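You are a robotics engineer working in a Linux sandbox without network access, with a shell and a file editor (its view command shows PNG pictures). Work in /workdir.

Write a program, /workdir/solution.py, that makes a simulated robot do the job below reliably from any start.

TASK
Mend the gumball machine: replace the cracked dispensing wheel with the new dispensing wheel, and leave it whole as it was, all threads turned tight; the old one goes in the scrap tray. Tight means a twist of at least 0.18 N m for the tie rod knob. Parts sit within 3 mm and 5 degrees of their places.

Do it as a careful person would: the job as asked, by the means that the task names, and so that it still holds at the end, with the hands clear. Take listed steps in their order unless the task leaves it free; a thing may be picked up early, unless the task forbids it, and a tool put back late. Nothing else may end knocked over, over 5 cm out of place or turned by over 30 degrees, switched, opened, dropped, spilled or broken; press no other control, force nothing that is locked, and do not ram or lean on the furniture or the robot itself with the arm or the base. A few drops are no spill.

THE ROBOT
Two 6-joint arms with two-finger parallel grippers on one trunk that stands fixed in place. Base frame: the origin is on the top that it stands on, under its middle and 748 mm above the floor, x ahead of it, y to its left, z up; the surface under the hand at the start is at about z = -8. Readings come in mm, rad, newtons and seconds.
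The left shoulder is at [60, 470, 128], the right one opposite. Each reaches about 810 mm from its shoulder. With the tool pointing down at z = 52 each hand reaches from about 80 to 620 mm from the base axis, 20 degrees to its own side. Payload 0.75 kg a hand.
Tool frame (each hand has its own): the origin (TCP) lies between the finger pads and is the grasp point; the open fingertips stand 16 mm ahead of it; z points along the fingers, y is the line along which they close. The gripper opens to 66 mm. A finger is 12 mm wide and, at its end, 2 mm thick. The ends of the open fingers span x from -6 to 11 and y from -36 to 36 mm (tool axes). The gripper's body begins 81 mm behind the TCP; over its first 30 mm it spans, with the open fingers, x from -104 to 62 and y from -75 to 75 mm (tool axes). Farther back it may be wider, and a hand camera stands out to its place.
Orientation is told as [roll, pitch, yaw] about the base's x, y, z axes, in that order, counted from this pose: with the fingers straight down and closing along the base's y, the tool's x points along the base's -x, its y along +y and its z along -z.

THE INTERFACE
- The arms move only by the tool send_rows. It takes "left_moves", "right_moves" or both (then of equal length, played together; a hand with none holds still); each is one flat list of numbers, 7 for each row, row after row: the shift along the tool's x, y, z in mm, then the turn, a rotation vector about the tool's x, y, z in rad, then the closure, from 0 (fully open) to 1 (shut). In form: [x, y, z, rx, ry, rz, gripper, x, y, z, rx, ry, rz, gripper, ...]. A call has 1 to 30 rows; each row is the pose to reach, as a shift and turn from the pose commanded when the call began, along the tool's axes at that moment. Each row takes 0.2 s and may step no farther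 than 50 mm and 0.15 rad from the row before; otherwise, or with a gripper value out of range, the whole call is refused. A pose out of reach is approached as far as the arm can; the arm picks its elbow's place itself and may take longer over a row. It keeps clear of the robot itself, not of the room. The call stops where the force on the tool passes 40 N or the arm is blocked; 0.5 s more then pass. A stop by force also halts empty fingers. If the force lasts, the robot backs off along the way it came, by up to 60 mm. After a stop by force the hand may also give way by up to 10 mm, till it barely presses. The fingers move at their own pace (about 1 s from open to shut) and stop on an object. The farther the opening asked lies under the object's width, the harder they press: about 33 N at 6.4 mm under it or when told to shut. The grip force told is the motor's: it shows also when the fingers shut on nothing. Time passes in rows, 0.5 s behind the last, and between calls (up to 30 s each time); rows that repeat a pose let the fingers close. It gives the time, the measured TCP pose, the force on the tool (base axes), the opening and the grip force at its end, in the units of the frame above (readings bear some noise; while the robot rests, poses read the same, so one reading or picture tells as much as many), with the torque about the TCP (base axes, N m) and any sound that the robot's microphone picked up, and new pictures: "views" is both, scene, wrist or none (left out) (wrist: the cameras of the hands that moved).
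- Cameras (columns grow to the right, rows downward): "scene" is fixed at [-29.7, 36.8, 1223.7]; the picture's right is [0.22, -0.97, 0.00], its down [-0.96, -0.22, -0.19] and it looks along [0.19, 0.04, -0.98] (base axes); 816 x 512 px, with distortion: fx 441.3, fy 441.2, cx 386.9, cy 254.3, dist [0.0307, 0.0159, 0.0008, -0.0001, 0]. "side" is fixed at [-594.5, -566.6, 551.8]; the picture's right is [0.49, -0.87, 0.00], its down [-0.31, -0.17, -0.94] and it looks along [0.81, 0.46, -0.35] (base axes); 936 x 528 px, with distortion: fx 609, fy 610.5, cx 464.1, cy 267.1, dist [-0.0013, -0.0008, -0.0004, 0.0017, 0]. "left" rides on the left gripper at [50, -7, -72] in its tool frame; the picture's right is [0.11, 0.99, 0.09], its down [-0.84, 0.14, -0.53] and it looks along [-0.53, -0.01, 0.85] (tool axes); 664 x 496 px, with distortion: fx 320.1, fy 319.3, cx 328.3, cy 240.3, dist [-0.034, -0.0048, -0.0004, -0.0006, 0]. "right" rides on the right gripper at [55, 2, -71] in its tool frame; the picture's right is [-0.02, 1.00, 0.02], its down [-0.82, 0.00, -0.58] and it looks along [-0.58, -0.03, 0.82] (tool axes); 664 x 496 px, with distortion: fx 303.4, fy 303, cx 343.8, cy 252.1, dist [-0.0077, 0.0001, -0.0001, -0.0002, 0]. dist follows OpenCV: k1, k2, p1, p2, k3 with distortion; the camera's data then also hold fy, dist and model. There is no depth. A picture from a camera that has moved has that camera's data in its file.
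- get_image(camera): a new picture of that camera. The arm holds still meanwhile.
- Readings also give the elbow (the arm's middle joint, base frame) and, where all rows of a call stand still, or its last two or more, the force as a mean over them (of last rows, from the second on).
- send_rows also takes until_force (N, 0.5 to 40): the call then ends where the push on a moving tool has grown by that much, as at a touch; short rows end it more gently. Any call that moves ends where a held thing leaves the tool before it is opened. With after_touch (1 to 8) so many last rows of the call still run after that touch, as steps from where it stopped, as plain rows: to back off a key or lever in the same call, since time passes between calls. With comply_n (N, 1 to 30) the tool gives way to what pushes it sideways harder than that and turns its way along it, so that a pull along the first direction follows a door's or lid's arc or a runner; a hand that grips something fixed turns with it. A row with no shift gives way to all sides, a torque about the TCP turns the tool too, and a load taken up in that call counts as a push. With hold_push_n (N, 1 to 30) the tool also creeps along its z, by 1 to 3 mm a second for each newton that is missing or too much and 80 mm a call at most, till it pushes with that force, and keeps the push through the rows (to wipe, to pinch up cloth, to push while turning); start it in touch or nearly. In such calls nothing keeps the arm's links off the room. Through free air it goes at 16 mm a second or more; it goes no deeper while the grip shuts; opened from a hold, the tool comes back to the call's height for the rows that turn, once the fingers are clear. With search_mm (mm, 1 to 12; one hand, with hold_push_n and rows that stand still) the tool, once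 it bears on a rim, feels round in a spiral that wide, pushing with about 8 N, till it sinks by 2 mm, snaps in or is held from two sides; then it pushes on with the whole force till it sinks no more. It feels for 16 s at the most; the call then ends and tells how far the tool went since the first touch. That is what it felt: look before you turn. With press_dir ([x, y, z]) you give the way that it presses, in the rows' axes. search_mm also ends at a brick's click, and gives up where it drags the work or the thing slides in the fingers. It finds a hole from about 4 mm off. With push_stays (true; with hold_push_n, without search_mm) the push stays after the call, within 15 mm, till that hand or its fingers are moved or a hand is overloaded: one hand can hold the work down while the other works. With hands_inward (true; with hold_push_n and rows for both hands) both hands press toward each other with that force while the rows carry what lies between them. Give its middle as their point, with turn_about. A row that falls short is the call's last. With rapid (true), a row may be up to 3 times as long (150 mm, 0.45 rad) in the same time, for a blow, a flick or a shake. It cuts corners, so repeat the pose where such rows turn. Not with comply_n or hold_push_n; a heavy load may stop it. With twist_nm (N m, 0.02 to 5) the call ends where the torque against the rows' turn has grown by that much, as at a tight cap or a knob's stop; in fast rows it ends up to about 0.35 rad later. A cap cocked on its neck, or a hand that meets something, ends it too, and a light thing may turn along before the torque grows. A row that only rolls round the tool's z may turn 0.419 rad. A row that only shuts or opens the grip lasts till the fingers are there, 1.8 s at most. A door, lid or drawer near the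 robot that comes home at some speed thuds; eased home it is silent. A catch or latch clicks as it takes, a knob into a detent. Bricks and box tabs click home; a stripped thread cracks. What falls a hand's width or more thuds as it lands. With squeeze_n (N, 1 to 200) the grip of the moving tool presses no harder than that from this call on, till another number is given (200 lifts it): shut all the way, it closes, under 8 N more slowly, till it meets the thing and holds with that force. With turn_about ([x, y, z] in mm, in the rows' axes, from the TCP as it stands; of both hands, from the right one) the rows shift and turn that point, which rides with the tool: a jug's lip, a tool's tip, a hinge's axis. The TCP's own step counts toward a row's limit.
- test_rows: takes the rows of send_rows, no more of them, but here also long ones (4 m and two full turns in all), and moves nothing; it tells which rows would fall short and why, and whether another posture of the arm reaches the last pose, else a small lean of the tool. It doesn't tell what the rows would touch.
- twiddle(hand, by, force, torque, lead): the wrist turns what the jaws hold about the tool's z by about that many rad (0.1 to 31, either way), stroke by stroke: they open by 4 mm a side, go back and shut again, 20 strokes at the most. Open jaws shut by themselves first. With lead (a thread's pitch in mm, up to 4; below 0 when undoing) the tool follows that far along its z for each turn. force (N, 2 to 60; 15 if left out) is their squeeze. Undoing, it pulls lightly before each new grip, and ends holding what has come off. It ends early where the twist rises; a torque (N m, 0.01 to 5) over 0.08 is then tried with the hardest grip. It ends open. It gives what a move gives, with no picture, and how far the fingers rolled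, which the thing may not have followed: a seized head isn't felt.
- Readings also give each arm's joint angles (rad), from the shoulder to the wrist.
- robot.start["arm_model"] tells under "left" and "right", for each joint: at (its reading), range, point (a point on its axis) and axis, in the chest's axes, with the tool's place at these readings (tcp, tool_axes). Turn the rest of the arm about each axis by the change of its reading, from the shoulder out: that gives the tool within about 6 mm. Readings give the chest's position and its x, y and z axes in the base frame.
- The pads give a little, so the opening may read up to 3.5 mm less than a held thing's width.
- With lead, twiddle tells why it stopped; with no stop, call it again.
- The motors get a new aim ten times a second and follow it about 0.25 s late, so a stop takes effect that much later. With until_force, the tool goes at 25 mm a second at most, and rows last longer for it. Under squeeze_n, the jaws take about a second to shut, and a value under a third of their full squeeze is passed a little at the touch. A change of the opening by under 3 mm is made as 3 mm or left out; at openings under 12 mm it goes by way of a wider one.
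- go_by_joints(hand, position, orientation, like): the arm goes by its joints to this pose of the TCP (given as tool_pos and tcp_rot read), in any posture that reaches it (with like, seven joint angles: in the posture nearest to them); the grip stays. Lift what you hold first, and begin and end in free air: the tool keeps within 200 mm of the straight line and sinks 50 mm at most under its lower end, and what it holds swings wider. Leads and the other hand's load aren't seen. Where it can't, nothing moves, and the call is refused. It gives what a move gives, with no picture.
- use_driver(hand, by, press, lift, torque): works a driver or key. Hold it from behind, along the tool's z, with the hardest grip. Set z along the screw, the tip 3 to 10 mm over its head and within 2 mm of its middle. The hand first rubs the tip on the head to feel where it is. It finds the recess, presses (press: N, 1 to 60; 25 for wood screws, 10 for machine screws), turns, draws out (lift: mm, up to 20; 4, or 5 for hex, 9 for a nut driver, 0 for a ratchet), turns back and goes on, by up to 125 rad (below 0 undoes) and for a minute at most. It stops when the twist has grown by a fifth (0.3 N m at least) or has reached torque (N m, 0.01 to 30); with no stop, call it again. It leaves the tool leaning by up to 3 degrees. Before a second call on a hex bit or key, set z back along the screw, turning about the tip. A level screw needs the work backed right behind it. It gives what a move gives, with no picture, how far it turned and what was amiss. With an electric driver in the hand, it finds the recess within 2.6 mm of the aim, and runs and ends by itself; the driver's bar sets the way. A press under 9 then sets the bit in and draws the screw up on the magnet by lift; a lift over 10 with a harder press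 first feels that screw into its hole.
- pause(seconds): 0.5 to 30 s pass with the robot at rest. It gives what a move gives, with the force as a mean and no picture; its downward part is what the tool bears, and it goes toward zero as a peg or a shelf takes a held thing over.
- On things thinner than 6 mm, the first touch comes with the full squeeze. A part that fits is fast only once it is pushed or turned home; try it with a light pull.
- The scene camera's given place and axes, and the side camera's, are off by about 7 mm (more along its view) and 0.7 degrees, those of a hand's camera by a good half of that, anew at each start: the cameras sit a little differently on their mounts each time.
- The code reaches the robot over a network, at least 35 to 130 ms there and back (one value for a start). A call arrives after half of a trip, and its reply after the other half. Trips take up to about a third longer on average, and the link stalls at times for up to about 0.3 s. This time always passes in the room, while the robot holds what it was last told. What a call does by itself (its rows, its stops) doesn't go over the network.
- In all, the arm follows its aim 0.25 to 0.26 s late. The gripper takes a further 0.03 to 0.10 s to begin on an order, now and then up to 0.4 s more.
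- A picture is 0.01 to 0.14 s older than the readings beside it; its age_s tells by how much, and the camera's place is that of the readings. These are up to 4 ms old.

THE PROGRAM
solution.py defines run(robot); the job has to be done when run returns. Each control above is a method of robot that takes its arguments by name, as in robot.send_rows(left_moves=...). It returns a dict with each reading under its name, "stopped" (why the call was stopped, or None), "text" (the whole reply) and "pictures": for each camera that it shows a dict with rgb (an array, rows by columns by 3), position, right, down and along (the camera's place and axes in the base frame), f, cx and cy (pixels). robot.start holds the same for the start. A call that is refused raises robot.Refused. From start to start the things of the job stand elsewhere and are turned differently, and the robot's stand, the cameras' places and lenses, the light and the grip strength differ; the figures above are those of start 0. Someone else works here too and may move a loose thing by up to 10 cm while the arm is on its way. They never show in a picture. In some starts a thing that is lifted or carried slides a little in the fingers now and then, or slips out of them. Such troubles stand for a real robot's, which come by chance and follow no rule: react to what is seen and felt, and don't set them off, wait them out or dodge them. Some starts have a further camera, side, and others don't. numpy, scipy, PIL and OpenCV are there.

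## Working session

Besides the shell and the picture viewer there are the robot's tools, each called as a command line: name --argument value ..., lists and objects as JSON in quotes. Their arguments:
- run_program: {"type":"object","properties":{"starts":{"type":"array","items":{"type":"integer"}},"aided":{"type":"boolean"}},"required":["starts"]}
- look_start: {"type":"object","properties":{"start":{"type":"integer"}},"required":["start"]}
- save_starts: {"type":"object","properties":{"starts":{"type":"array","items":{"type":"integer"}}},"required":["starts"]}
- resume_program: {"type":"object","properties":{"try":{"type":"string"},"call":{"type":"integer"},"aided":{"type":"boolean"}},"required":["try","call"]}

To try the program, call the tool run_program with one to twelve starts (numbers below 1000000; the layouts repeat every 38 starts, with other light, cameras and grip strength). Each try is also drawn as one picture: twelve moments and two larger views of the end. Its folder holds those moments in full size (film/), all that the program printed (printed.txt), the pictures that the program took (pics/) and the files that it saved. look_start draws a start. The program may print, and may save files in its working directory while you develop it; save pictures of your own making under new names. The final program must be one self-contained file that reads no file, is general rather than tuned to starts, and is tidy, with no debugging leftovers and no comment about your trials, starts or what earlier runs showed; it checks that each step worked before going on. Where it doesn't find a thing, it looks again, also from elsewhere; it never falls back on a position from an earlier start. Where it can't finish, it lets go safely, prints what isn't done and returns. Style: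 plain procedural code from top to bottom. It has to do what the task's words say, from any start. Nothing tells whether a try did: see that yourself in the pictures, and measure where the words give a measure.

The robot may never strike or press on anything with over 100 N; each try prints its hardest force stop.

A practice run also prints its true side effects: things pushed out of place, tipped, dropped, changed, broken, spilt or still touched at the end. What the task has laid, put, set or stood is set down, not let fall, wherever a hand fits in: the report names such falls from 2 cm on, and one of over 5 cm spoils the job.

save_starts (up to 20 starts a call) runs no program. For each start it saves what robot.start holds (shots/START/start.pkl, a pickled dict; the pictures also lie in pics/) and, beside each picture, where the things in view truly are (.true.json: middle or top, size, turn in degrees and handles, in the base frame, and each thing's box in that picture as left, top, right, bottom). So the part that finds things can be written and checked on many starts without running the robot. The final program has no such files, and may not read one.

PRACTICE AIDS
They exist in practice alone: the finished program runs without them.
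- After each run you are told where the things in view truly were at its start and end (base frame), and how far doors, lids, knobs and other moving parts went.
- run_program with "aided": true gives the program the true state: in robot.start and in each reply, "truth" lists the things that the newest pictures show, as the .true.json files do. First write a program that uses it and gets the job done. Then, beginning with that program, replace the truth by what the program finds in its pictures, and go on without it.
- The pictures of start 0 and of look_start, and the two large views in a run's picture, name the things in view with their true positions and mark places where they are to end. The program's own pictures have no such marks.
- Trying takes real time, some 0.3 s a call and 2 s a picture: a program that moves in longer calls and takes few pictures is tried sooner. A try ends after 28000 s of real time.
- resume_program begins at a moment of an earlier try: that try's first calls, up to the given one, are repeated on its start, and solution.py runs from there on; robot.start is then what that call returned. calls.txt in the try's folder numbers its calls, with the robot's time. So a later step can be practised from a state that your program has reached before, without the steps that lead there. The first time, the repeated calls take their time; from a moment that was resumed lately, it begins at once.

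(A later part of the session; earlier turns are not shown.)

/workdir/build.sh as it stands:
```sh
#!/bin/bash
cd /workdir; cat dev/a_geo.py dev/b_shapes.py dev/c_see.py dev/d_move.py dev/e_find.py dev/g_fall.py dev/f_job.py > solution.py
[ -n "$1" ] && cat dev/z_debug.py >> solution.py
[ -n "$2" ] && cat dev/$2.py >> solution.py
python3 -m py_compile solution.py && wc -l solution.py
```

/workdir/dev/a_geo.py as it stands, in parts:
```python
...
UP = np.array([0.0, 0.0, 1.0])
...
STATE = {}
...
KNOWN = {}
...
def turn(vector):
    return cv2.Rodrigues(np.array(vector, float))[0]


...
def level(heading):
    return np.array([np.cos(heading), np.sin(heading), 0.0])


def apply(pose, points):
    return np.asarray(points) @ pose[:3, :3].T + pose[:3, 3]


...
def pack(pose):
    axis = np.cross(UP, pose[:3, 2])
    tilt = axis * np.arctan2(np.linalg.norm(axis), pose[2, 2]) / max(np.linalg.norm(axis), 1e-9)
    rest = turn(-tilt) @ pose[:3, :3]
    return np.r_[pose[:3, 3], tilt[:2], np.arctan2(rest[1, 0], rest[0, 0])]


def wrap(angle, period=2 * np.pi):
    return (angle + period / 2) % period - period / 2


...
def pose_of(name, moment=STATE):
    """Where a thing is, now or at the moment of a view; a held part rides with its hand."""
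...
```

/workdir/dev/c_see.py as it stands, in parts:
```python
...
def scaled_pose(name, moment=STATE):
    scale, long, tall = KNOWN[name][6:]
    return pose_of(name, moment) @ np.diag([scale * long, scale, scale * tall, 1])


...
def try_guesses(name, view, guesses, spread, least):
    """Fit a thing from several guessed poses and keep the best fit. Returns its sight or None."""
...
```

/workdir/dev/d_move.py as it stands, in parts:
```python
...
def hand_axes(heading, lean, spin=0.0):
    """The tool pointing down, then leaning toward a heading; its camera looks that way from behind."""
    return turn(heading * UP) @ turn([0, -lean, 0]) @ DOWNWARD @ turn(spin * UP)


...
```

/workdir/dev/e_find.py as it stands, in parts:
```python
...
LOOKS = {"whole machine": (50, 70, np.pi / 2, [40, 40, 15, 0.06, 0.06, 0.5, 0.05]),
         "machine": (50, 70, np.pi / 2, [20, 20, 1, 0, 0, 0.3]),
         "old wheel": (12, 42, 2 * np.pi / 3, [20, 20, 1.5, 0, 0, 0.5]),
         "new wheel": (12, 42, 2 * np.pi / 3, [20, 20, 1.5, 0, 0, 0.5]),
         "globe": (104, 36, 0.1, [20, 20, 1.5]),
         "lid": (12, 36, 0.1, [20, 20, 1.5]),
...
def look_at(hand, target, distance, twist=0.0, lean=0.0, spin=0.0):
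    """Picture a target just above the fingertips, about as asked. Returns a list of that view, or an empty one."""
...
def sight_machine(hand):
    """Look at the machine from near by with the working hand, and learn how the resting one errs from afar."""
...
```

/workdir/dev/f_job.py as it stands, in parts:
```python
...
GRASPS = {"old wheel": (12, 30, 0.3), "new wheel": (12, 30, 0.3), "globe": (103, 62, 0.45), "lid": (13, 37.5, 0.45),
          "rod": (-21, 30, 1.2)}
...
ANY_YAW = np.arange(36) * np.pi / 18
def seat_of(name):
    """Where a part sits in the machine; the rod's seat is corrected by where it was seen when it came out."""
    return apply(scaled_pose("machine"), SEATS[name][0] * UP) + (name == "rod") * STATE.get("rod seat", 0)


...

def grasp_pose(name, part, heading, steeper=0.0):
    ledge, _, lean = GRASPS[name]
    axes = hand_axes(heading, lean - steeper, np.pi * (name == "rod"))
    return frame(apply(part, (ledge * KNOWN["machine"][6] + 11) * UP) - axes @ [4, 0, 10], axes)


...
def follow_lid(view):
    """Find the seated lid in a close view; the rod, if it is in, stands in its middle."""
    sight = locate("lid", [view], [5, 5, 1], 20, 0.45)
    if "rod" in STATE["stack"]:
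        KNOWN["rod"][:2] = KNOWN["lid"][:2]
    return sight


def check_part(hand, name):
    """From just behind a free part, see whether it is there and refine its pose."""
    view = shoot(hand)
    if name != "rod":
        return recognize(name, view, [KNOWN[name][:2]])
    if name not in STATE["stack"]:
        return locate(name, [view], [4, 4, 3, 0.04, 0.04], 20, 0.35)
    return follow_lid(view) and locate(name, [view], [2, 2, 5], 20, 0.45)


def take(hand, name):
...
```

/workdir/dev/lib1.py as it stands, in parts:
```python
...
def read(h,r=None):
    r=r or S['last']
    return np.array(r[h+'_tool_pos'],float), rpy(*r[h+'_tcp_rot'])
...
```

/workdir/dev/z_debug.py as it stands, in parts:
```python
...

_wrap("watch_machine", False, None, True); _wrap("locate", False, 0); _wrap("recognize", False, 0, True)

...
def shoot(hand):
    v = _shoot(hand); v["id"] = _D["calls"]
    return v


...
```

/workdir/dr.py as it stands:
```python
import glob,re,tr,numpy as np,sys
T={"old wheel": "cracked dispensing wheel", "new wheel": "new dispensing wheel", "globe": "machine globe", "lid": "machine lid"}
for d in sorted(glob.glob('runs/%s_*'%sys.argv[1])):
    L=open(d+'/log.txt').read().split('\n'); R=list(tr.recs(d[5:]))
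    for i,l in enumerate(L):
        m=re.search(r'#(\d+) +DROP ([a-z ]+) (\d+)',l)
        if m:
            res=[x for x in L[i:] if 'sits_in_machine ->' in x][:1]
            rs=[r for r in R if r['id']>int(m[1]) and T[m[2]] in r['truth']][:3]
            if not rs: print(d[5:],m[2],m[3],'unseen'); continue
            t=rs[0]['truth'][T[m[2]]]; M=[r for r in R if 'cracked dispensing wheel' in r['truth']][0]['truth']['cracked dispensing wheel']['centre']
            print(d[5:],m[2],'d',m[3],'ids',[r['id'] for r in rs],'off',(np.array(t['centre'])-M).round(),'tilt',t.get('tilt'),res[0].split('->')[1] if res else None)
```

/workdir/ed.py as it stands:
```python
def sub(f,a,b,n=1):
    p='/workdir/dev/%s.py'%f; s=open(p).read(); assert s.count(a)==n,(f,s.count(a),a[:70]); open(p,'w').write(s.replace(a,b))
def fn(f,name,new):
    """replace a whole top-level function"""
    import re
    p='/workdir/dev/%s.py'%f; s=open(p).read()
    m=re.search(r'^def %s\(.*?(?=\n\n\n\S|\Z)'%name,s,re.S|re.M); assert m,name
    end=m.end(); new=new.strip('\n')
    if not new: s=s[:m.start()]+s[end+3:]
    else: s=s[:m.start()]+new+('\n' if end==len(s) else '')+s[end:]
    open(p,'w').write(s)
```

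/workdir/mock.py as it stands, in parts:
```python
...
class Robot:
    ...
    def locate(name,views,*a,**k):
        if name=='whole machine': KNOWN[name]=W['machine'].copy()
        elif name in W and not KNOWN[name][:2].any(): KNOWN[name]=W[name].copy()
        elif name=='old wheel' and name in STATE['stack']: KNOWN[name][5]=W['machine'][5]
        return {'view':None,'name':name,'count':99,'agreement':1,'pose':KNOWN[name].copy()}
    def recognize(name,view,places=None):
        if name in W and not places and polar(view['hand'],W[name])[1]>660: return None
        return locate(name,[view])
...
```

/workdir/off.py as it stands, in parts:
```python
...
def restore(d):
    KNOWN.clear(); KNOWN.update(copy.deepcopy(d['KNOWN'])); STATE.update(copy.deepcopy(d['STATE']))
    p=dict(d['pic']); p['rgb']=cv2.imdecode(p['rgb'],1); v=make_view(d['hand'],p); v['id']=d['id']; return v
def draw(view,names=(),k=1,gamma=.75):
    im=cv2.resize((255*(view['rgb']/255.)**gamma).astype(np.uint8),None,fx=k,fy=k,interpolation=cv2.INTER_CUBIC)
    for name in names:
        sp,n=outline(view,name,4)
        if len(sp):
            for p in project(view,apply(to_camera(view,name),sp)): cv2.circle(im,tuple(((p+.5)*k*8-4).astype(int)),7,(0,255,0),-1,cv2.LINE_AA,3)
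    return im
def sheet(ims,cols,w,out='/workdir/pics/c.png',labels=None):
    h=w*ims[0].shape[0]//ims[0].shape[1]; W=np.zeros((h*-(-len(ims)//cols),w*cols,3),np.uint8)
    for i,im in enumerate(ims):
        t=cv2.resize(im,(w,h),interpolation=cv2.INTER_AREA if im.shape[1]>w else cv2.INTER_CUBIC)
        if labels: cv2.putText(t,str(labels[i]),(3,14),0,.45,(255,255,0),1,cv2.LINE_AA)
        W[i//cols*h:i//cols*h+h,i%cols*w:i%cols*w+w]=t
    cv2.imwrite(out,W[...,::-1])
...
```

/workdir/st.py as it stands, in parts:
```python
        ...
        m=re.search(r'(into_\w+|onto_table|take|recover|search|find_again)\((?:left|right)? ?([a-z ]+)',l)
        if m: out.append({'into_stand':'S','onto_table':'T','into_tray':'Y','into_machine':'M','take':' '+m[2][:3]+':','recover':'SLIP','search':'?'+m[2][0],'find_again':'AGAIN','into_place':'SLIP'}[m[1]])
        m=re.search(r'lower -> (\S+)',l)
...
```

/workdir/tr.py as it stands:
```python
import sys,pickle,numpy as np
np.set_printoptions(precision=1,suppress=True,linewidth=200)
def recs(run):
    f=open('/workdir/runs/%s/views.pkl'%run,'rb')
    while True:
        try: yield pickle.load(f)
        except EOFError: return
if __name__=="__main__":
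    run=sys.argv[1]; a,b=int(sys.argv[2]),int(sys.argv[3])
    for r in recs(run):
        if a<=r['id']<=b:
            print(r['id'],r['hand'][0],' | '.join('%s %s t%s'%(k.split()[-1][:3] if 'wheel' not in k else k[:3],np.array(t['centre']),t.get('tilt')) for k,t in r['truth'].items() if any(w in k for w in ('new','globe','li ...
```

View /workdir/pics/c.png

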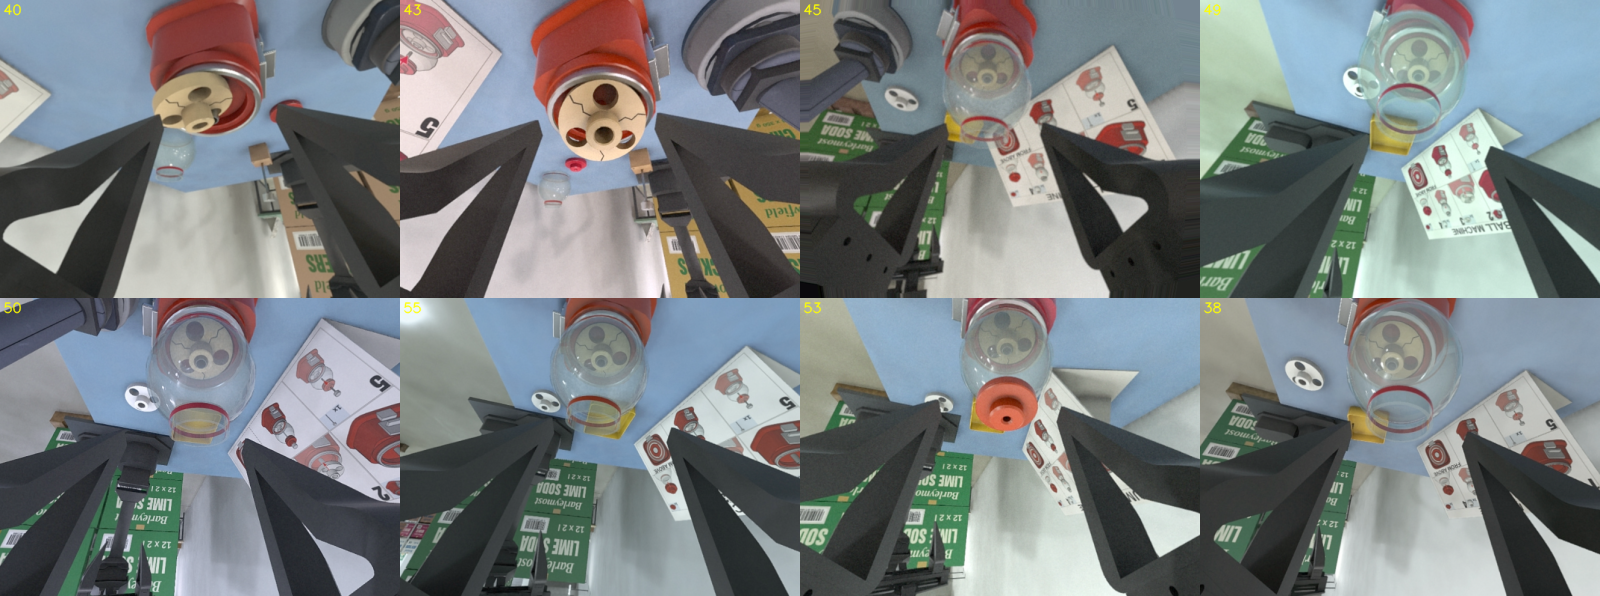

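```bash
cd /workdir && cat > ask2.py <<'EOF'
from off import *
T={"old wheel": "cracked dispensing wheel", "globe": "machine globe", "lid": "machine lid"}
MID = {"old wheel": 16.4, "globe": 60.5, "lid": 14}
D=pickle.load(open('askew.pkl','rb')); ims=[]
for s,name,a,b in D:
    v=restore(b); t0=time.time()
    known=KNOWN[name].copy(); period=LOOKS[name][2]
    guesses=[known+np.r_[aside*level(way)+rise*UP,tilt*level(way+np.pi/2)[:2],extra,0,0,0]
             for aside,rise,tilt in ((8,5,-0.17),(22,12,0),(15,25,0.4)) for way in ANY_YAW[::6] for extra in wrap(np.arange(0,period,.7),period)]
    sight=try_guesses(name,v,guesses,[15,15,8,.2,.2,.5*(period>1)],.3)
    t=b['truth'].get(T[name])
    print(s,name,sight and '%.2f n%d'%(sight['agreement'],sight['count']),(KNOWN[name]-known)[:3],'tilt %.0f'%np.degrees(np.hypot(*KNOWN[name][3:5])),t and (t['tilt'],(apply(scaled_pose(name),MID[name]*UP)-t['centre']).round(1)), t and (seat_of('old wheel')-b['truth']['machine body']['centre'])[:2] if t and 'machine body' in b['truth'] else '','%.1fs'%(time.time()-t0))
    ims.append(draw(v,[name],2)[:600,300:1100])
sheet(ims,5,320,labels=[d[0] for d in D])
EOF
python3 ask2.py
```

```text
40 old wheel 0.88 n115 [ 11.97 -22.84  20.85] tilt 20 (20, array([-0.3,  1.3,  0.8])) [4.19 0.58] 2.3s
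43 old wheel 0.98 n206 [ -3.5  -10.87  33.57] tilt 27 (27, array([-2.8, -1.5,  0.6])) [2.19 1.29] 2.2s
45 globe 0.91 n100 [1.72 3.11 4.66] tilt 8 (9, array([-0.9, -0.3, -0. ])) [3.09 0.89] 1.0s
49 globe 0.77 n149 [-13.92  17.08   9.74] tilt 0 (0, array([ 2.7, -1.3,  1.2])) [ 7.55 -0.53] 1.1s
50 globe 0.97 n126 [-2.4   7.98  7.08] tilt 9 (9, array([10.4,  3.1,  3.6])) [16.29  3.16] 1.0s
55 globe 0.90 n114 [-2.44 12.31  7.39] tilt 11 (11, array([-1.4, -2.4,  2. ])) [ 4.81 -2.05] 1.0s
53 lid 1.00 n53 [-2.34  4.2   5.18] tilt 12 (12, array([ 1.6, -1.4, -0.4])) [ 7.68 -3.01] 0.5s
38 globe 0.93 n153 [ 9.81 22.79  8.94] tilt 0 None  1.0s
43 globe 0.33 n43 [11.61  6.87 16.66] tilt 30 (118, array([  10.7, -212.1,  120. ])) [4.07 2.08] 1.0s
38 lid 0.54 n48 [-8.74 10.22 10.5 ] tilt 27 None  0.6s
```

View /workdir/pics/c.png

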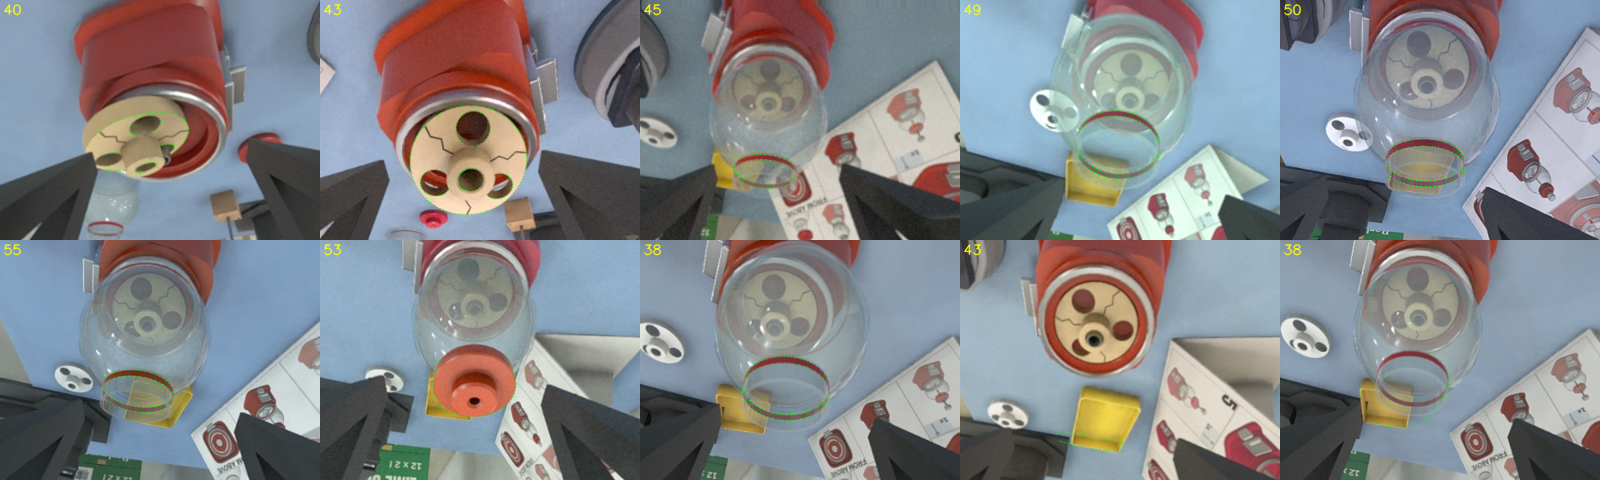

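```bash
cd /workdir && cat > p11.py <<'EOF'
from ed import *
fn('f_job','sits_in_machine','''
def lies_on_machine(hand, name):
    """Look whether a part sits in the machine or lies askew on it."""
    KNOWN[name][:5] = *seat_of(name), 0, 0
    sight_machine(hand)
    views = look_at(hand, apply(scaled_pose(name), GRASPS[name][0] * UP), 190, 0, 0.45)
    if name == "rod" or not views:
        return check_part(hand, name)
    wheel = name.endswith("wheel")
    guesses = [KNOWN[name] + np.r_[aside * level(way) + rise * UP, tilt * level(way + np.pi / 2)[:2], yaw, 0, 0, 0]
               for aside, rise, tilt in ((2, 0, 0), (8, 5, -0.17), (22, 12, 0), (15, 25, 0.4))
               for way in ANY_YAW[::6] for yaw in ((0, 0.7, -0.7) if wheel else [0])]
    return try_guesses(name, views[0], guesses, [15, 15, 8, 0.2, 0.2, 0.5 * wheel], 0.66)
''')
sub('f_job','sits_in_machine','lies_on_machine')
sub('z_debug','sits_in_machine','lies_on_machine')
sub('f_job','''def grasp_pose(name, part, heading, steeper=0.0):
    ledge, _, lean = GRASPS[name]
    axes = hand_axes(heading, lean - steeper, np.pi * (name == "rod"))
''','''def skew_of(part):
    """A part's tilt as a turn vector, or no turn if it stands about upright."""
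    return np.r_[pack(part)[3:5], 0] * (part[2, 2] < np.cos(0.1))


def grasp_pose(name, part, heading, steeper=0.0):
    ledge, _, lean = GRASPS[name]
    axes = turn(skew_of(part)) @ hand_axes(heading, lean - steeper, np.pi * (name == "rod"))
''')
fn('f_job','check_part','''
def check_part(hand, name):
    """From just behind a free part, see whether it is there and refine its pose."""
    view = shoot(hand)
    if name == "rod" and name in STATE["stack"]:
        return follow_lid(view) and locate(name, [view], [2, 2, 5], 20, 0.45)
    if name == "rod" or skew_of(pose_of(name)).any():
        return locate(name, [view], [4, 4, 3, 0.04, 0.04], 20, 0.35)
    return recognize(name, view, [KNOWN[name][:2]])
''')
EOF
python3 p11.py; ./build.sh debug drop2; sed -i 's/sits_in_machine/lies_on_machine/' dr.py
```

```text
1772 solution.py
```

run_program --starts '[40,43,45,49,50,53,55]' --aided true

```text
start 40: the program ran to its end; ended at 389 s after 290 calls; force stops 0; side effects: none; picture: runs/034_start40/film.png
truly, at the start (base frame, mm): new dispensing wheel middle [12.0, -236.0, 13.0], turned -140.0 degrees; machine globe middle [201.0, -22.0, 153.0], turned -96.0 degrees; machine lid middle [201.0, -22.0, 214.0], turned -96.0 degrees; tie rod knob middle [201.0, -22.0, 176.0], turned -96.0 degrees; cracked dispensing wheel middle [201.0, -22.0, 99.0], turned -96.0 degrees; gum scrap top [254.0, -279.0, 2.0], turned -80.0 degrees; scrap tray middle [254.0, -279.0, 16.0], turned -80.0 degrees; machine leaflet middle [535.0, -266.0, 121.0], turned -97.0 degrees
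truly, at the end (base frame, mm): new dispensing wheel middle [13.0, -234.0, 13.0], turned -140.0 degrees; machine globe middle [342.0, 157.0, 54.0], turned -71.0 degrees; machine lid middle [100.0, 158.0, 11.0], turned -88.0 degrees; tie rod knob middle [175.0, 307.0, 79.0], turned 117.0 degrees; cracked dispensing wheel middle [254.0, -280.0, 17.0], turned -129.0 degrees; gum scrap top [254.0, -279.0, 2.0], turned -80.0 degrees; scrap tray middle [254.0, -279.0, 16.0], turned -80.0 degrees; machine body middle [196.0, -20.0, 58.0], turned -96.0 degrees
The old wheel slipped out of the fingers.
Stopped: enough. Not done: fitting the new wheel, putting the globe back, putting the lid back, screwing the tie rod tight.

start 43: the program ran to its end; ended at 490 s after 335 calls; force stops 0; side effects: gum wheel old was dropped, not set down; picture: runs/034_start43/film.png
truly, at the start (base frame, mm): new dispensing wheel middle [30.0, -311.0, 7.0], turned -4.0 degrees; machine globe middle [170.0, -22.0, 158.0], turned -83.0 degrees; machine lid middle [170.0, -22.0, 224.0], turned -83.0 degrees; tie rod knob middle [170.0, -22.0, 183.0], turned -83.0 degrees; cracked dispensing wheel middle [170.0, -22.0, 99.0], turned -83.0 degrees; gum scrap top [229.0, -268.0, -5.0], turned -90.0 degrees; machine leaflet middle [433.0, -250.0, 125.0], turned -75.0 degrees; scrap tray middle [229.0, -268.0, 8.0], turned -90.0 degrees
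truly, at the end (base frame, mm): new dispensing wheel middle [30.0, -311.0, 7.0], turned -4.0 degrees; machine globe middle [340.0, 113.0, 51.0], turned 108.0 degrees; machine lid middle [303.0, 322.0, 5.0], turned -22.0 degrees; tie rod knob middle [138.0, 297.0, 78.0], turned 85.0 degrees; cracked dispensing wheel middle [266.0, -165.0, 11.0], turned 150.0 degrees; gum scrap top [229.0, -270.0, -5.0], turned -91.0 degrees; scrap tray middle [229.0, -270.0, 8.0], turned -91.0 degrees; machine body middle [163.0, -26.0, 55.0], turned -83.0 degrees; machine leaflet middle [433.0, -250.0, 125.0], turned -75.0 degrees
The globe slipped out of the fingers.
The old wheel slipped out of the fingers.
Stopped: the old wheel is nowhere to be seen. Not done: scrapping the cracked wheel, fitting the new wheel, putting the globe back, putting the lid back, screwing the tie rod tight.

start 45: the program ran to its end; ended at 416 s after 282 calls; force stops 0; side effects: gum wheel old was dropped, not set down; picture: runs/034_start45/film.png
truly, at the start (base frame, mm): new dispensing wheel middle [7.0, -165.0, 11.0], turned -83.0 degrees; machine globe middle [194.0, 49.0, 161.0], turned -107.0 degrees; machine lid middle [194.0, 49.0, 225.0], turned -107.0 degrees; tie rod knob middle [194.0, 49.0, 185.0], turned -107.0 degrees; cracked dispensing wheel middle [194.0, 49.0, 102.0], turned -107.0 degrees; gum scrap top [182.0, -236.0, -1.0], turned -94.0 degrees; scrap tray middle [182.0, -236.0, 13.0], turned -94.0 degrees; machine leaflet middle [436.0, -124.0, 124.0], turned -115.0 degrees
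truly, at the end (base frame, mm): new dispensing wheel middle [7.0, -165.0, 11.0], turned -83.0 degrees; machine globe middle [365.0, 214.0, 54.0], turned -71.0 degrees; machine lid middle [109.0, 200.0, 9.0], turned -99.0 degrees; tie rod knob middle [228.0, 365.0, 81.0], turned 111.0 degrees; cracked dispensing wheel middle [136.0, -97.0, 11.0], turned 29.0 degrees; gum scrap top [182.0, -236.0, -1.0], turned -94.0 degrees; scrap tray middle [182.0, -236.0, 13.0], turned -94.0 degrees; machine body middle [190.0, 51.0, 59.0], turned -106.0 degrees
The old wheel slipped out of the fingers.
Stopped: the old wheel is nowhere to be seen. Not done: scrapping the cracked wheel, fitting the new wheel, putting the globe back, putting the lid back, screwing the tie rod tight.

start 49: the program ran to its end; ended at 407 s after 308 calls; force stops 0; side effects: none; picture: runs/034_start49/film.png
truly, at the start (base frame, mm): new dispensing wheel middle [115.0, -177.0, 9.0], turned 174.0 degrees; machine globe middle [198.0, -43.0, 156.0], turned -98.0 degrees; machine lid middle [198.0, -43.0, 220.0], turned -98.0 degrees; tie rod knob middle [198.0, -43.0, 180.0], turned -98.0 degrees; cracked dispensing wheel middle [198.0, -43.0, 99.0], turned -98.0 degrees; gum scrap top [227.0, -323.0, -2.0], turned -81.0 degrees; machine leaflet middle [456.0, -354.0, 125.0], turned -100.0 degrees; scrap tray middle [227.0, -323.0, 10.0], turned -81.0 degrees; machine body middle [193.0, -42.0, 56.0], turned -98.0 degrees
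truly, at the end (base frame, mm): new dispensing wheel middle [115.0, -177.0, 9.0], turned 174.0 degrees; machine globe middle [377.0, 123.0, 52.0], turned -69.0 degrees; machine lid middle [97.0, 135.0, 7.0], turned -89.0 degrees; tie rod knob middle [195.0, 274.0, 78.0], turned 132.0 degrees; cracked dispensing wheel middle [226.0, -324.0, 13.0], turned 84.0 degrees; gum scrap top [227.0, -323.0, -2.0], turned -81.0 degrees; scrap tray middle [227.0, -323.0, 10.0], turned -81.0 degrees; machine body middle [193.0, -41.0, 56.0], turned -98.0 degrees; machine leaflet middle [456.0, -354.0, 125.0], turned -100.0 degrees
The old wheel slipped out of the fingers.
Stopped: enough. Not done: fitting the new wheel, putting the globe back, putting the lid back, screwing the tie rod tight.

start 50: the program ran to its end; ended at 763 s after 507 calls; force stops 0; side effects: gum wheel old was dropped, not set down; picture: runs/034_start50/film.png
truly, at the start (base frame, mm): new dispensing wheel middle [63.0, -213.0, 10.0], turned 47.0 degrees; machine globe middle [153.0, -6.0, 163.0], turned -87.0 degrees; machine lid middle [153.0, -6.0, 228.0], turned -87.0 degrees; tie rod knob middle [153.0, -6.0, 187.0], turned -87.0 degrees; cracked dispensing wheel middle [153.0, -6.0, 103.0], turned -87.0 degrees; gum scrap top [205.0, -257.0, -2.0], turned -84.0 degrees; machine leaflet middle [455.0, -170.0, 136.0], turned -86.0 degrees; scrap tray middle [205.0, -257.0, 12.0], turned -84.0 degrees
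truly, at the end (base frame, mm): 
The old wheel slipped out of the fingers.
Stopped: the old wheel does not stay where it belongs. Not done: scrapping the cracked wheel, fitting the new wheel, putting the globe back, putting the lid back, screwing the tie rod tight.

start 53: the program ran to its end; ended at 378 s after 284 calls; force stops 0; side effects: none; picture: runs/034_start53/film.png
truly, at the start (base frame, mm): new dispensing wheel middle [100.0, -312.0, 13.0], turned -18.0 degrees; machine globe middle [193.0, -19.0, 151.0], turned -86.0 degrees; machine lid middle [193.0, -19.0, 211.0], turned -86.0 degrees; tie rod knob middle [193.0, -19.0, 174.0], turned -86.0 degrees; cracked dispensing wheel middle [193.0, -19.0, 98.0], turned -86.0 degrees; gum scrap top [250.0, -305.0, 2.0], turned -84.0 degrees; machine leaflet middle [494.0, -287.0, 141.0], turned -72.0 degrees; scrap tray middle [250.0, -305.0, 16.0], turned -84.0 degrees; machine body middle [188.0, -19.0, 57.0], turned -86.0 degrees
truly, at the end (base frame, mm): new dispensing wheel middle [101.0, -312.0, 13.0], turned -19.0 degrees; machine globe middle [358.0, 143.0, 53.0], turned -60.0 degrees; machine lid middle [96.0, 160.0, 11.0], turned -111.0 degrees; tie rod knob middle [191.0, 284.0, 78.0], turned 140.0 degrees; cracked dispensing wheel middle [252.0, -304.0, 17.0], turned -119.0 degrees; gum scrap top [250.0, -305.0, 2.0], turned -84.0 degrees; scrap tray middle [250.0, -305.0, 16.0], turned -84.0 degrees; machine body middle [188.0, -19.0, 57.0], turned -86.0 degrees; machine leaflet middle [494.0, -287.0, 141.0], turned -72.0 degrees
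The old wheel slipped out of the fingers.
Stopped: enough. Not done: fitting the new wheel, putting the globe back, putting the lid back, screwing the tie rod tight.

start 55: the program ran to its end; ended at 590 s after 434 calls; force stops 0; side effects: gum wheel old was dropped, not set down; picture: runs/034_start55/film.png
truly, at the start (base frame, mm): new dispensing wheel middle [75.0, -295.0, 9.0], turned -79.0 degrees; machine globe middle [186.0, -59.0, 153.0], turned -89.0 degrees; machine lid middle [186.0, -59.0, 216.0], turned -89.0 degrees; tie rod knob middle [186.0, -59.0, 177.0], turned -89.0 degrees; cracked dispensing wheel middle [186.0, -59.0, 97.0], turned -89.0 degrees; gum scrap top [257.0, -300.0, -3.0], turned -89.0 degrees; scrap tray middle [257.0, -300.0, 11.0], turned -89.0 degrees; machine leaflet middle [512.0, -236.0, 120.0], turned -96.0 degrees
truly, at the end (base frame, mm): 
The lid slipped out of the fingers.
The globe slipped out of the fingers.
The old wheel slipped out of the fingers.
Stopped: the old wheel does not stay where it belongs. Not done: scrapping the cracked wheel, fitting the new wheel, putting the globe back, putting the lid back, screwing the tie rod tight.
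```

```bash
cd /workdir && python3 dr.py 034; python3 st.py 034 | cut -c1-420; for s in 50 55; do grep -A60 "DROP old" runs/034_start$s/log.txt | grep -v " \. [lr] \|travel" | cut -c1-170 | head -24; done
```

```text
034_start40 old wheel d 10 ids [235, 237, 239] off [ -2. -14.  29.] tilt 26  sight(0.96 n188) 
034_start43 globe d 45 ids [223, 225, 227] off [274.  32. -52.] tilt 118 None
034_start43 old wheel d 43 ids [289, 291, 293] off [  96. -143.  -88.] tilt 159 None
034_start45 old wheel d 33 ids [237, 239, 241] off [ -58. -146.  -91.] tilt 180 None
034_start49 old wheel d 14 ids [247, 249, 251] off [-191.  -79.  -90.] tilt 0 None
034_start50 old wheel 44 unseen
034_start55 lid 47 unseen
034_start55 globe 21 unseen
034_start55 old wheel 26 unseen
40 t389.1 F12 ?w?w?t?n?s free rod:S lid:T glo:T old:AGAIN<old#239 x><old#239 x><old#239 x><old#239 x><old#239 x><old#239 x><old#239 x><old#239 x><old#239 x><old#239 x><old#239 x><old#239 x><old#239 x><old#239 x><old#239 x><old#239 x><old#239 x><old#239 x><old#239 x><old#239 x><old#239 x><old#239 x><old#239 x><old#239 x><old#239 x><old#239 x><old#239 x><old#239 x><old#239 x><old#239 x><old#239 x><old#239 x><old#239 x>
43 t490.3 F12 ?w?w?t?n?s free rod:S lid:T glo:AGAIN<glo#227 x><glo#227 x><glo#227 x><glo#227 x><glo#227 x><glo#227 x><glo#227 x><glo#227 x><glo#227 x><glo#227 x><glo#227 x><glo#227 x><glo#227 x><glo#227 x><glo#227 x><glo#227 x><glo#227 x><glo#227 x><glo#227 x><glo#227 x><glo#227 x><glo#227 x><glo#227 x><glo#227 x>(-5) old:AGAIN<old#293 x><old#293 x><old#293 x><old#293 x><old#293 x><old#293 x><old#293 x><old#293 x><ol
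45 t416.3 F12 ?w?w?t?n?s free rod:S lid:T glo:T old:AGAIN<old#241 x><old#241 x><old#241 x><old#241 x><old#241 x><old#241 x><old#241 x><old#241 x><old#241 x><old#241 x><old#241 x><old#241 x><old#241 x><old#241 x><old#241 x><old#241 x><old#241 x><old#241 x><old#241 x><old#241 x><old#241 x><old#241 x><old#241 x><old#241 x><old#241 x><old#241 x><old#241 x><old#241 x><old#241 x><old#241 x><old#241 x><old#241 x><old#241 x>
49 t407.2 F14 ?w?w?t?n?s free rod:S lid:T glo:T old:AGAIN<old#251 x><old#251 x><old#251 x><old#251 x><old#251 x><old#251 x><old#251 x><old#251 x><old#251 x><old#251 x><old#251 x><old#251 x><old#251 x><old#251 x><old#251 x><old#251 x><old#251 x><old#251 x><old#251 x><old#251 x><old#251 x><old#251 x><old#251 x><old#251 x><old#251 x><old#251 x><old#251 x><old#251 x><old#251 x><old#251 x><old#251 x><old#251 x><old#251 x>
50 t762.6 F12 ?w?w?t?n?s free rod:S lid:T glo:T old:AGAIN<old#245 x><old#245 x><old#245 x><old#245 x><old#245 x><old#245 x><old#245 x><old#245 x><old#245 x><old#245 x><old#245 x><old#245 x><old#245 x><old#245 x><old#245 x><old#245 x><old#245 x><old#245 x><old#245 x><old#245 x><old#245 x><old#245 x><old#245 x><old#245 x><old#245 x><old#245 x><old#245 x><old#245 x><old#245 x><old#245 x><old#245 x><old#245 x><old#245 x>
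53 t378.3 F19 ?w?w?t?n?s free rod:S lid:T glo:T old:AGAIN<old#237 x><old#237 x><old#237 x><old#237 x><old#237 x><old#237 x><old#237 x><old#237 x><old#237 x><old#237 x><old#237 x><old#237 x><old#237 x><old#237 x><old#237 x><old#237 x><old#237 x><old#237 x><old#237 x><old#237 0.66><old#237 x><old#237 x><old#237 x><old#237 x><old#237 x><old#237 x><old#237 x><old#237 x><old#237 x><old#237 x><old#237 x><old#237 x><old#237
55 t590.1 F11 ?w?w?t?n?s free rod:S lid:!! ['heard: thud']AGAIN<lid#193 x><lid#193 x><lid#193 x><lid#193 x><lid#193 x><lid#193 x><lid#193 x><lid#193 x><lid#193 x><lid#193 x><lid#193 x><lid#193 x><lid#193 x><lid#193 x><lid#193 x><lid#193 x><lid#193 x><lid#193 x><lid#193 x><lid#193 x><lid#193 x><lid#193 x> lid:<lid#195 x>AGAIN<lid#200 x><lid#200 x><lid#200 x><lid#200 x><lid#200 x><lid#200 x><lid#200 x><lid#200 x><lid#2
 334.4 #238    DROP old wheel 44
 337.6 #240    find_again(right old wheel)
 337.6 #240      lies_on_machine(right old wheel)
 337.6 #240        sight_machine(right)
 337.6 #241          watch_machine(left) -> sight(0.88 n88) [162.9 -3.9 -4.1 | 0.0 0.0 3.5 | 0.994 1.00 1.00]
 339.8 #243          locate(machine v243  20) -> sight(0.88 n217) [162.9 -4.2 -4.1 | 0.0 0.0 3.0 | 0.994 1.00 1.00]
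 341.4 #245        locate(old wheel v245  20 0.66 ) -> None [164.9 -4.2 88.4 | 0.0 0.0 32.8 | 0.994 1.00 1.00]
 341.4 #245        locate(old wheel v245  20 0.66 ) -> None [164.9 -4.2 88.4 | 0.0 0.0 72.9 | 0.994 1.00 1.00]
 341.4 #245        locate(old wheel v245  20 0.66 ) -> None [164.9 -4.2 88.4 | 0.0 0.0 -7.3 | 0.994 1.00 1.00]
 341.4 #245        locate(old wheel v245  20 0.66 ) -> None [163.9 -2.4 88.4 | 0.0 0.0 32.8 | 0.994 1.00 1.00]
 341.4 #245        locate(old wheel v245  20 0.66 ) -> None [163.9 -2.4 88.4 | 0.0 0.0 72.9 | 0.994 1.00 1.00]
 341.4 #245        locate(old wheel v245  20 0.66 ) -> None [163.9 -2.4 88.4 | 0.0 0.0 -7.3 | 0.994 1.00 1.00]
 341.4 #245        locate(old wheel v245  20 0.66 ) -> None [161.9 -2.4 88.4 | 0.0 0.0 32.8 | 0.994 1.00 1.00]
 341.4 #245        locate(old wheel v245  20 0.66 ) -> None [161.9 -2.4 88.4 | 0.0 0.0 72.9 | 0.994 1.00 1.00]
 341.4 #245        locate(old wheel v245  20 0.66 ) -> None [161.9 -2.4 88.4 | 0.0 0.0 -7.3 | 0.994 1.00 1.00]
 341.4 #245        locate(old wheel v245  20 0.66 ) -> None [160.9 -4.2 88.4 | 0.0 0.0 32.8 | 0.994 1.00 1.00]
 341.4 #245        locate(old wheel v245  20 0.66 ) -> None [160.9 -4.2 88.4 | 0.0 0.0 72.9 | 0.994 1.00 1.00]
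 341.4 #245        locate(old wheel v245  20 0.66 ) -> None [160.9 -4.2 88.4 | 0.0 0.0 -7.3 | 0.994 1.00 1.00]
 341.4 #245        locate(old wheel v245  20 0.66 ) -> None [161.9 -5.9 88.4 | 0.0 0.0 32.8 | 0.994 1.00 1.00]
 341.4 #245        locate(old wheel v245  20 0.66 ) -> None [161.9 -5.9 88.4 | 0.0 0.0 72.9 | 0.994 1.00 1.00]
 341.4 #245        locate(old wheel v245  20 0.66 ) -> None [161.9 -5.9 88.4 | 0.0 0.0 -7.3 | 0.994 1.00 1.00]
 341.4 #245        locate(old wheel v245  20 0.66 ) -> None [163.9 -5.9 88.4 | 0.0 0.0 32.8 | 0.994 1.00 1.00]
 341.4 #245        locate(old wheel v245  20 0.66 ) -> None [163.9 -5.9 88.4 | 0.0 0.0 72.9 | 0.994 1.00 1.00]
 341.4 #245        locate(old wheel v245  20 0.66 ) -> None [163.9 -5.9 88.4 | 0.0 0.0 -7.3 | 0.994 1.00 1.00]
 352.0 #263    DROP old wheel 26
 355.1 #265    find_again(right old wheel)
 355.1 #265      lies_on_machine(right old wheel)
 355.1 #265        sight_machine(right)
 355.1 #266          watch_machine(left) -> sight(0.90 n63) [183.9 -61.5 -5.6 | 0.0 0.0 1.8 | 0.945 1.00 1.00]
 356.8 #268          locate(machine v268  20) -> sight(0.91 n185) [184.0 -61.2 -5.5 | 0.0 0.0 1.6 | 0.945 1.00 1.00]
 358.4 #270        locate(old wheel v270  20 0.66 ) -> None [186.0 -61.2 82.4 | 0.0 0.0 31.9 | 0.945 1.00 1.00]
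 358.4 #270        locate(old wheel v270  20 0.66 ) -> None [186.0 -61.2 82.4 | 0.0 0.0 72.0 | 0.945 1.00 1.00]
 358.4 #270        locate(old wheel v270  20 0.66 ) -> None [186.0 -61.2 82.4 | 0.0 0.0 -8.2 | 0.945 1.00 1.00]
 358.4 #270        locate(old wheel v270  20 0.66 ) -> None [185.0 -59.5 82.4 | 0.0 0.0 31.9 | 0.945 1.00 1.00]
 358.4 #270        locate(old wheel v270  20 0.66 ) -> None [185.0 -59.5 82.4 | 0.0 0.0 72.0 | 0.945 1.00 1.00]
 358.4 #270        locate(old wheel v270  20 0.66 ) -> None [185.0 -59.5 82.4 | 0.0 0.0 -8.2 | 0.945 1.00 1.00]
 358.4 #270        locate(old wheel v270  20 0.66 ) -> None [183.0 -59.5 82.4 | 0.0 0.0 31.9 | 0.945 1.00 1.00]
 358.4 #270        locate(old wheel v270  20 0.66 ) -> None [183.0 -59.5 82.4 | 0.0 0.0 72.0 | 0.945 1.00 1.00]
 358.4 #270        locate(old wheel v270  20 0.66 ) -> None [183.0 -59.5 82.4 | 0.0 0.0 -8.2 | 0.945 1.00 1.00]
 358.4 #270        locate(old wheel v270  20 0.66 ) -> None [182.0 -61.2 82.4 | 0.0 0.0 31.9 | 0.945 1.00 1.00]
 358.4 #270        locate(old wheel v270  20 0.66 ) -> None [182.0 -61.2 82.4 | 0.0 0.0 72.0 | 0.945 1.00 1.00]
 358.4 #270        locate(old wheel v270  20 0.66 ) -> None [182.0 -61.2 82.4 | 0.0 0.0 -8.2 | 0.945 1.00 1.00]
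 358.4 #270        locate(old wheel v270  20 0.66 ) -> None [183.0 -62.9 82.4 | 0.0 0.0 31.9 | 0.945 1.00 1.00]
 358.4 #270        locate(old wheel v270  20 0.66 ) -> None [183.0 -62.9 82.4 | 0.0 0.0 72.0 | 0.945 1.00 1.00]
 358.4 #270        locate(old wheel v270  20 0.66 ) -> None [183.0 -62.9 82.4 | 0.0 0.0 -8.2 | 0.945 1.00 1.00]
 358.4 #270        locate(old wheel v270  20 0.66 ) -> None [185.0 -62.9 82.4 | 0.0 0.0 31.9 | 0.945 1.00 1.00]
 358.4 #270        locate(old wheel v270  20 0.66 ) -> None [185.0 -62.9 82.4 | 0.0 0.0 72.0 | 0.945 1.00 1.00]
 358.4 #270        locate(old wheel v270  20 0.66 ) -> None [185.0 -62.9 82.4 | 0.0 0.0 -8.2 | 0.945 1.00 1.00]
```

View /workdir/runs/034_start55/film.png

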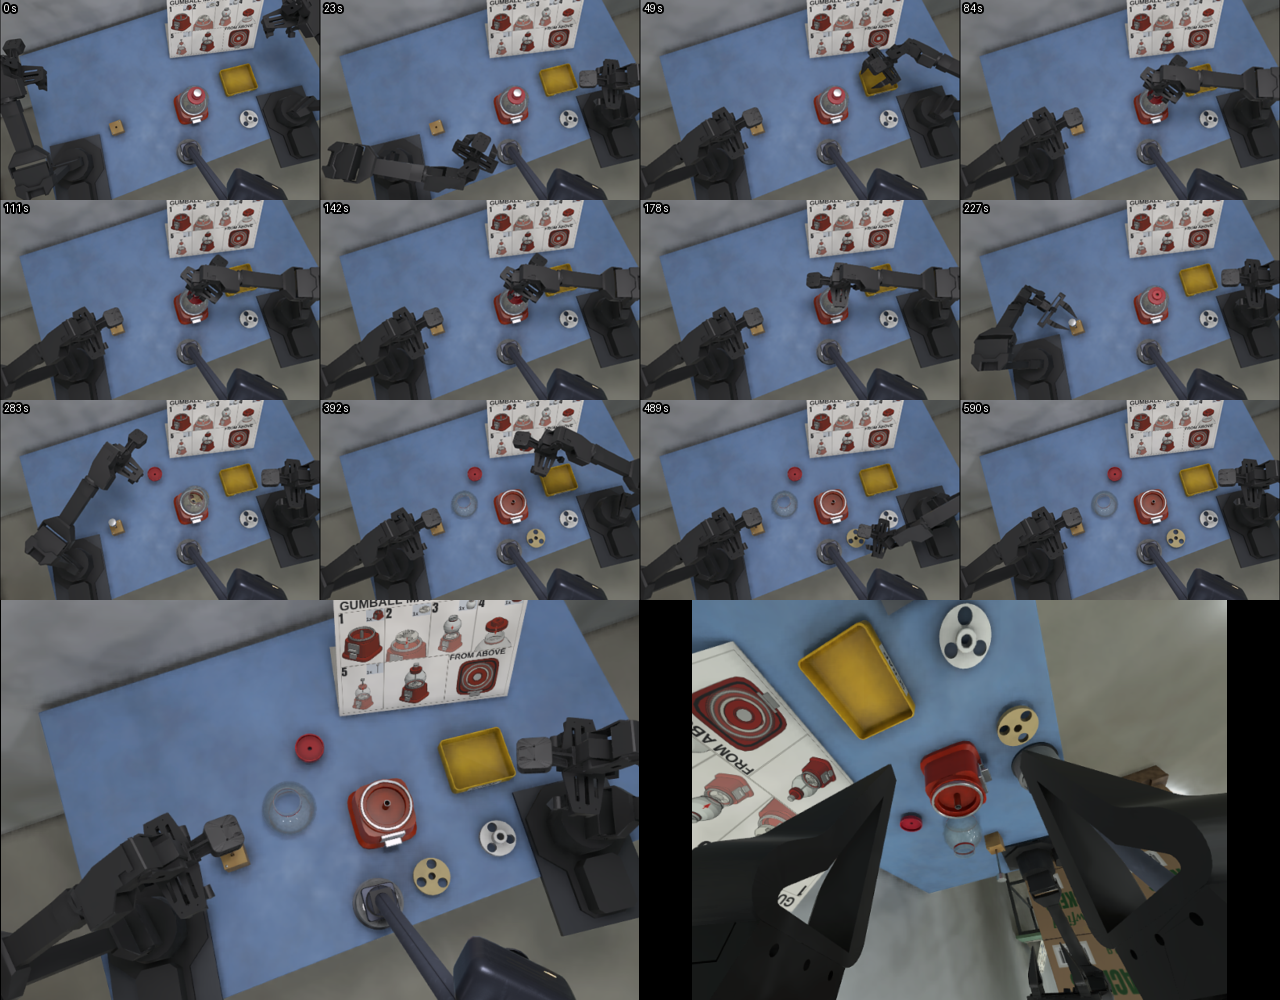

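```bash
cd /workdir; sed -i 's/_wrap("recognize", False, 0, True)/_wrap("recognize", False, 0, True); _wrap("lies_on_machine", False, 1, True)/; s/ lies_on_machine into_stand/ into_stand/' dev/z_debug.py; sed -i "s/'into_place':'SLIP'/'into_place':'SLIP'/" st.py; cat st.py; ./build.sh; awk 'length>120{print FILENAME": "FNR}' solution.py; python3 -m pyflakes solution.py 2>&1 | head; python3 -m pycodestyle --max-line-length=120 solution.py 2>&1 | head; python3 - <<'EOF'
import re
s=open('/workdir/solution.py').read()
for n in re.findall(r'^def (\w+)',s,re.M)+re.findall(r'^([A-Z_]+) =',s,re.M):
    if len(re.findall(r'\b%s\b'%n,s))<2: print('unused',n)
print([s[:m.start()].count('\n') for m in re.finditer(r'\n{4,}',s)])
EOF
```

```text
import sys,re,glob
# stat.py RUNNO : one compact block per start
for d in sorted(glob.glob('/workdir/runs/%03d_*'%int(sys.argv[1])),key=lambda d:int(d.split('start')[1])):
    L=open(d+'/log.txt').read().split('\n'); out=[]; fmax=0; low=1
    for l in L:
        m=re.search(r'F\[(.*?)\]',l)
        if m: fmax=max(fmax,sum(float(x)**2 for x in m[1].split(','))**.5)
        m=re.search(r'(into_\w+|onto_table|take|recover|search|find_again)\((?:left|right)? ?([a-z ]+)',l)
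        if m: out.append({'into_stand':'S','onto_table':'T','into_tray':'Y','into_machine':'M','take':' '+m[2][:3]+':','recover':'SLIP','search':'?'+m[2][0],'find_again':'AGAIN','into_place':'SLIP'}[m[1]])
        m=re.search(r'lower -> (\S+)',l)
        if m: out.append('(%.0f)'%float(m[1]))
        m=re.search(r'tighten -> (\S+)',l)
        if m: out.append(' tight'+m[1])
        m=re.search(r'rod_is_free -> (\S+)',l)
        if m: out.append(' free' if m[1]=='True' else ' notfree')
        m=re.search(r'(locate|recognize)\(([a-z ]+) v(\d+).*-> (None|sight\((\S+))',l)
        if m and (m[4]=='None' or float(m[5])<.68): out.append('<%s#%s %s>'%(m[2][:3],m[3],m[5] or 'x'))
        if '!!' in l and not l.rstrip().endswith(" N']") and 'twist' not in l and 'left the tool' not in l and 'torque' not in l: out.append('!!'+l.split('!!')[1][:50])
        if 'Traceback' in l: out.append('CRASH')
    print(d.split('start')[1],'t'+L[-2].split()[0],'F%.0f'%fmax,''.join(out))
1629 solution.py
python3.13: No module named pyflakes
python3.13: No module named pycodestyle
unused run
[142]
```

```bash
cd /workdir && cat > yaw2.py <<'EOF'
import tr,sys
for run in sys.argv[1:]:
    for key in ('machine globe','machine lid'):
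        out=[];last=None
        for r in tr.recs(run):
            t=r['truth'].get(key)
            if not t: continue
            n=key.split()[1]; st=('H' if n in r['STATE']['held'] else 'M' if n in r['STATE']['stack'] else 'T')
            cur=(st,t['yaw'])
            if cur!=last: out.append('%s%d#%d'%(st,t['yaw'],r['id']))
            last=cur
        print(run,key[8:],' '.join(out))
EOF
python3 yaw2.py 032_start83 031_start93 032_start77 032_start90 031_start109 031_start78
```

```text
032_start83 globe T-107#2 M-107#15 M-108#141 H-71#211 T-72#219 H-105#303 M-104#319 M-102#397
032_start83 lid T-107#2 M-107#15 M-108#141 H-101#191 T-102#199 H-109#336 M-110#348 M-107#397
031_start93 globe T-89#2 M-89#15 H-91#205 T-91#213 H-90#298 H-84#312 M-84#344 M-85#418
031_start93 lid T-89#2 M-89#15 M-90#147 H-72#185 T-73#192 H-91#358 M-92#374
032_start77 globe T-98#2 M-98#15 M-97#65 M-96#70 M-95#75 H-70#196 T-71#206 H-95#292 M-95#306 M-94#392 M-93#399
032_start77 lid T-98#2 M-98#15 M-97#65 M-96#70 M-95#75 H-120#173 T-118#181 H-94#321 M-94#332 M-93#374 M-92#399
032_start90 globe T-102#2 M-102#15 H-69#200 T-70#208 H-101#291 M-101#305 M-100#410
032_start90 lid T-102#2 M-102#15 H-126#178 T-126#186 H-98#319 M-98#329
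031_start109 globe T-81#2 M-81#16 H-112#209 T-111#221 H-81#306 M-81#317
031_start109 lid T-81#2 M-81#16 M-82#136 H-53#186 T-53#196 H-83#329 M-84#346 M-85#480
031_start78 globe T-96#2 M-96#16 H-101#214 T-101#224 H-96#316 M-97#332 M-98#420 M-99#441 M-100#495
031_start78 lid T-96#2 M-96#16 M-94#119 H-70#192 T-68#200 H-93#343 H-92#358 M-93#377 M-94#420 M-95#441 M-96#495
```

```bash
cd /workdir && python3 - <<'EOF'
p='/workdir/dev/a_geo.py'; s=open(p).read().rstrip('\n')+'\n'; open(p,'w').write(s)
EOF
./build.sh debug; cp -r dev bak/dev_035
```

```text
1750 solution.py
```

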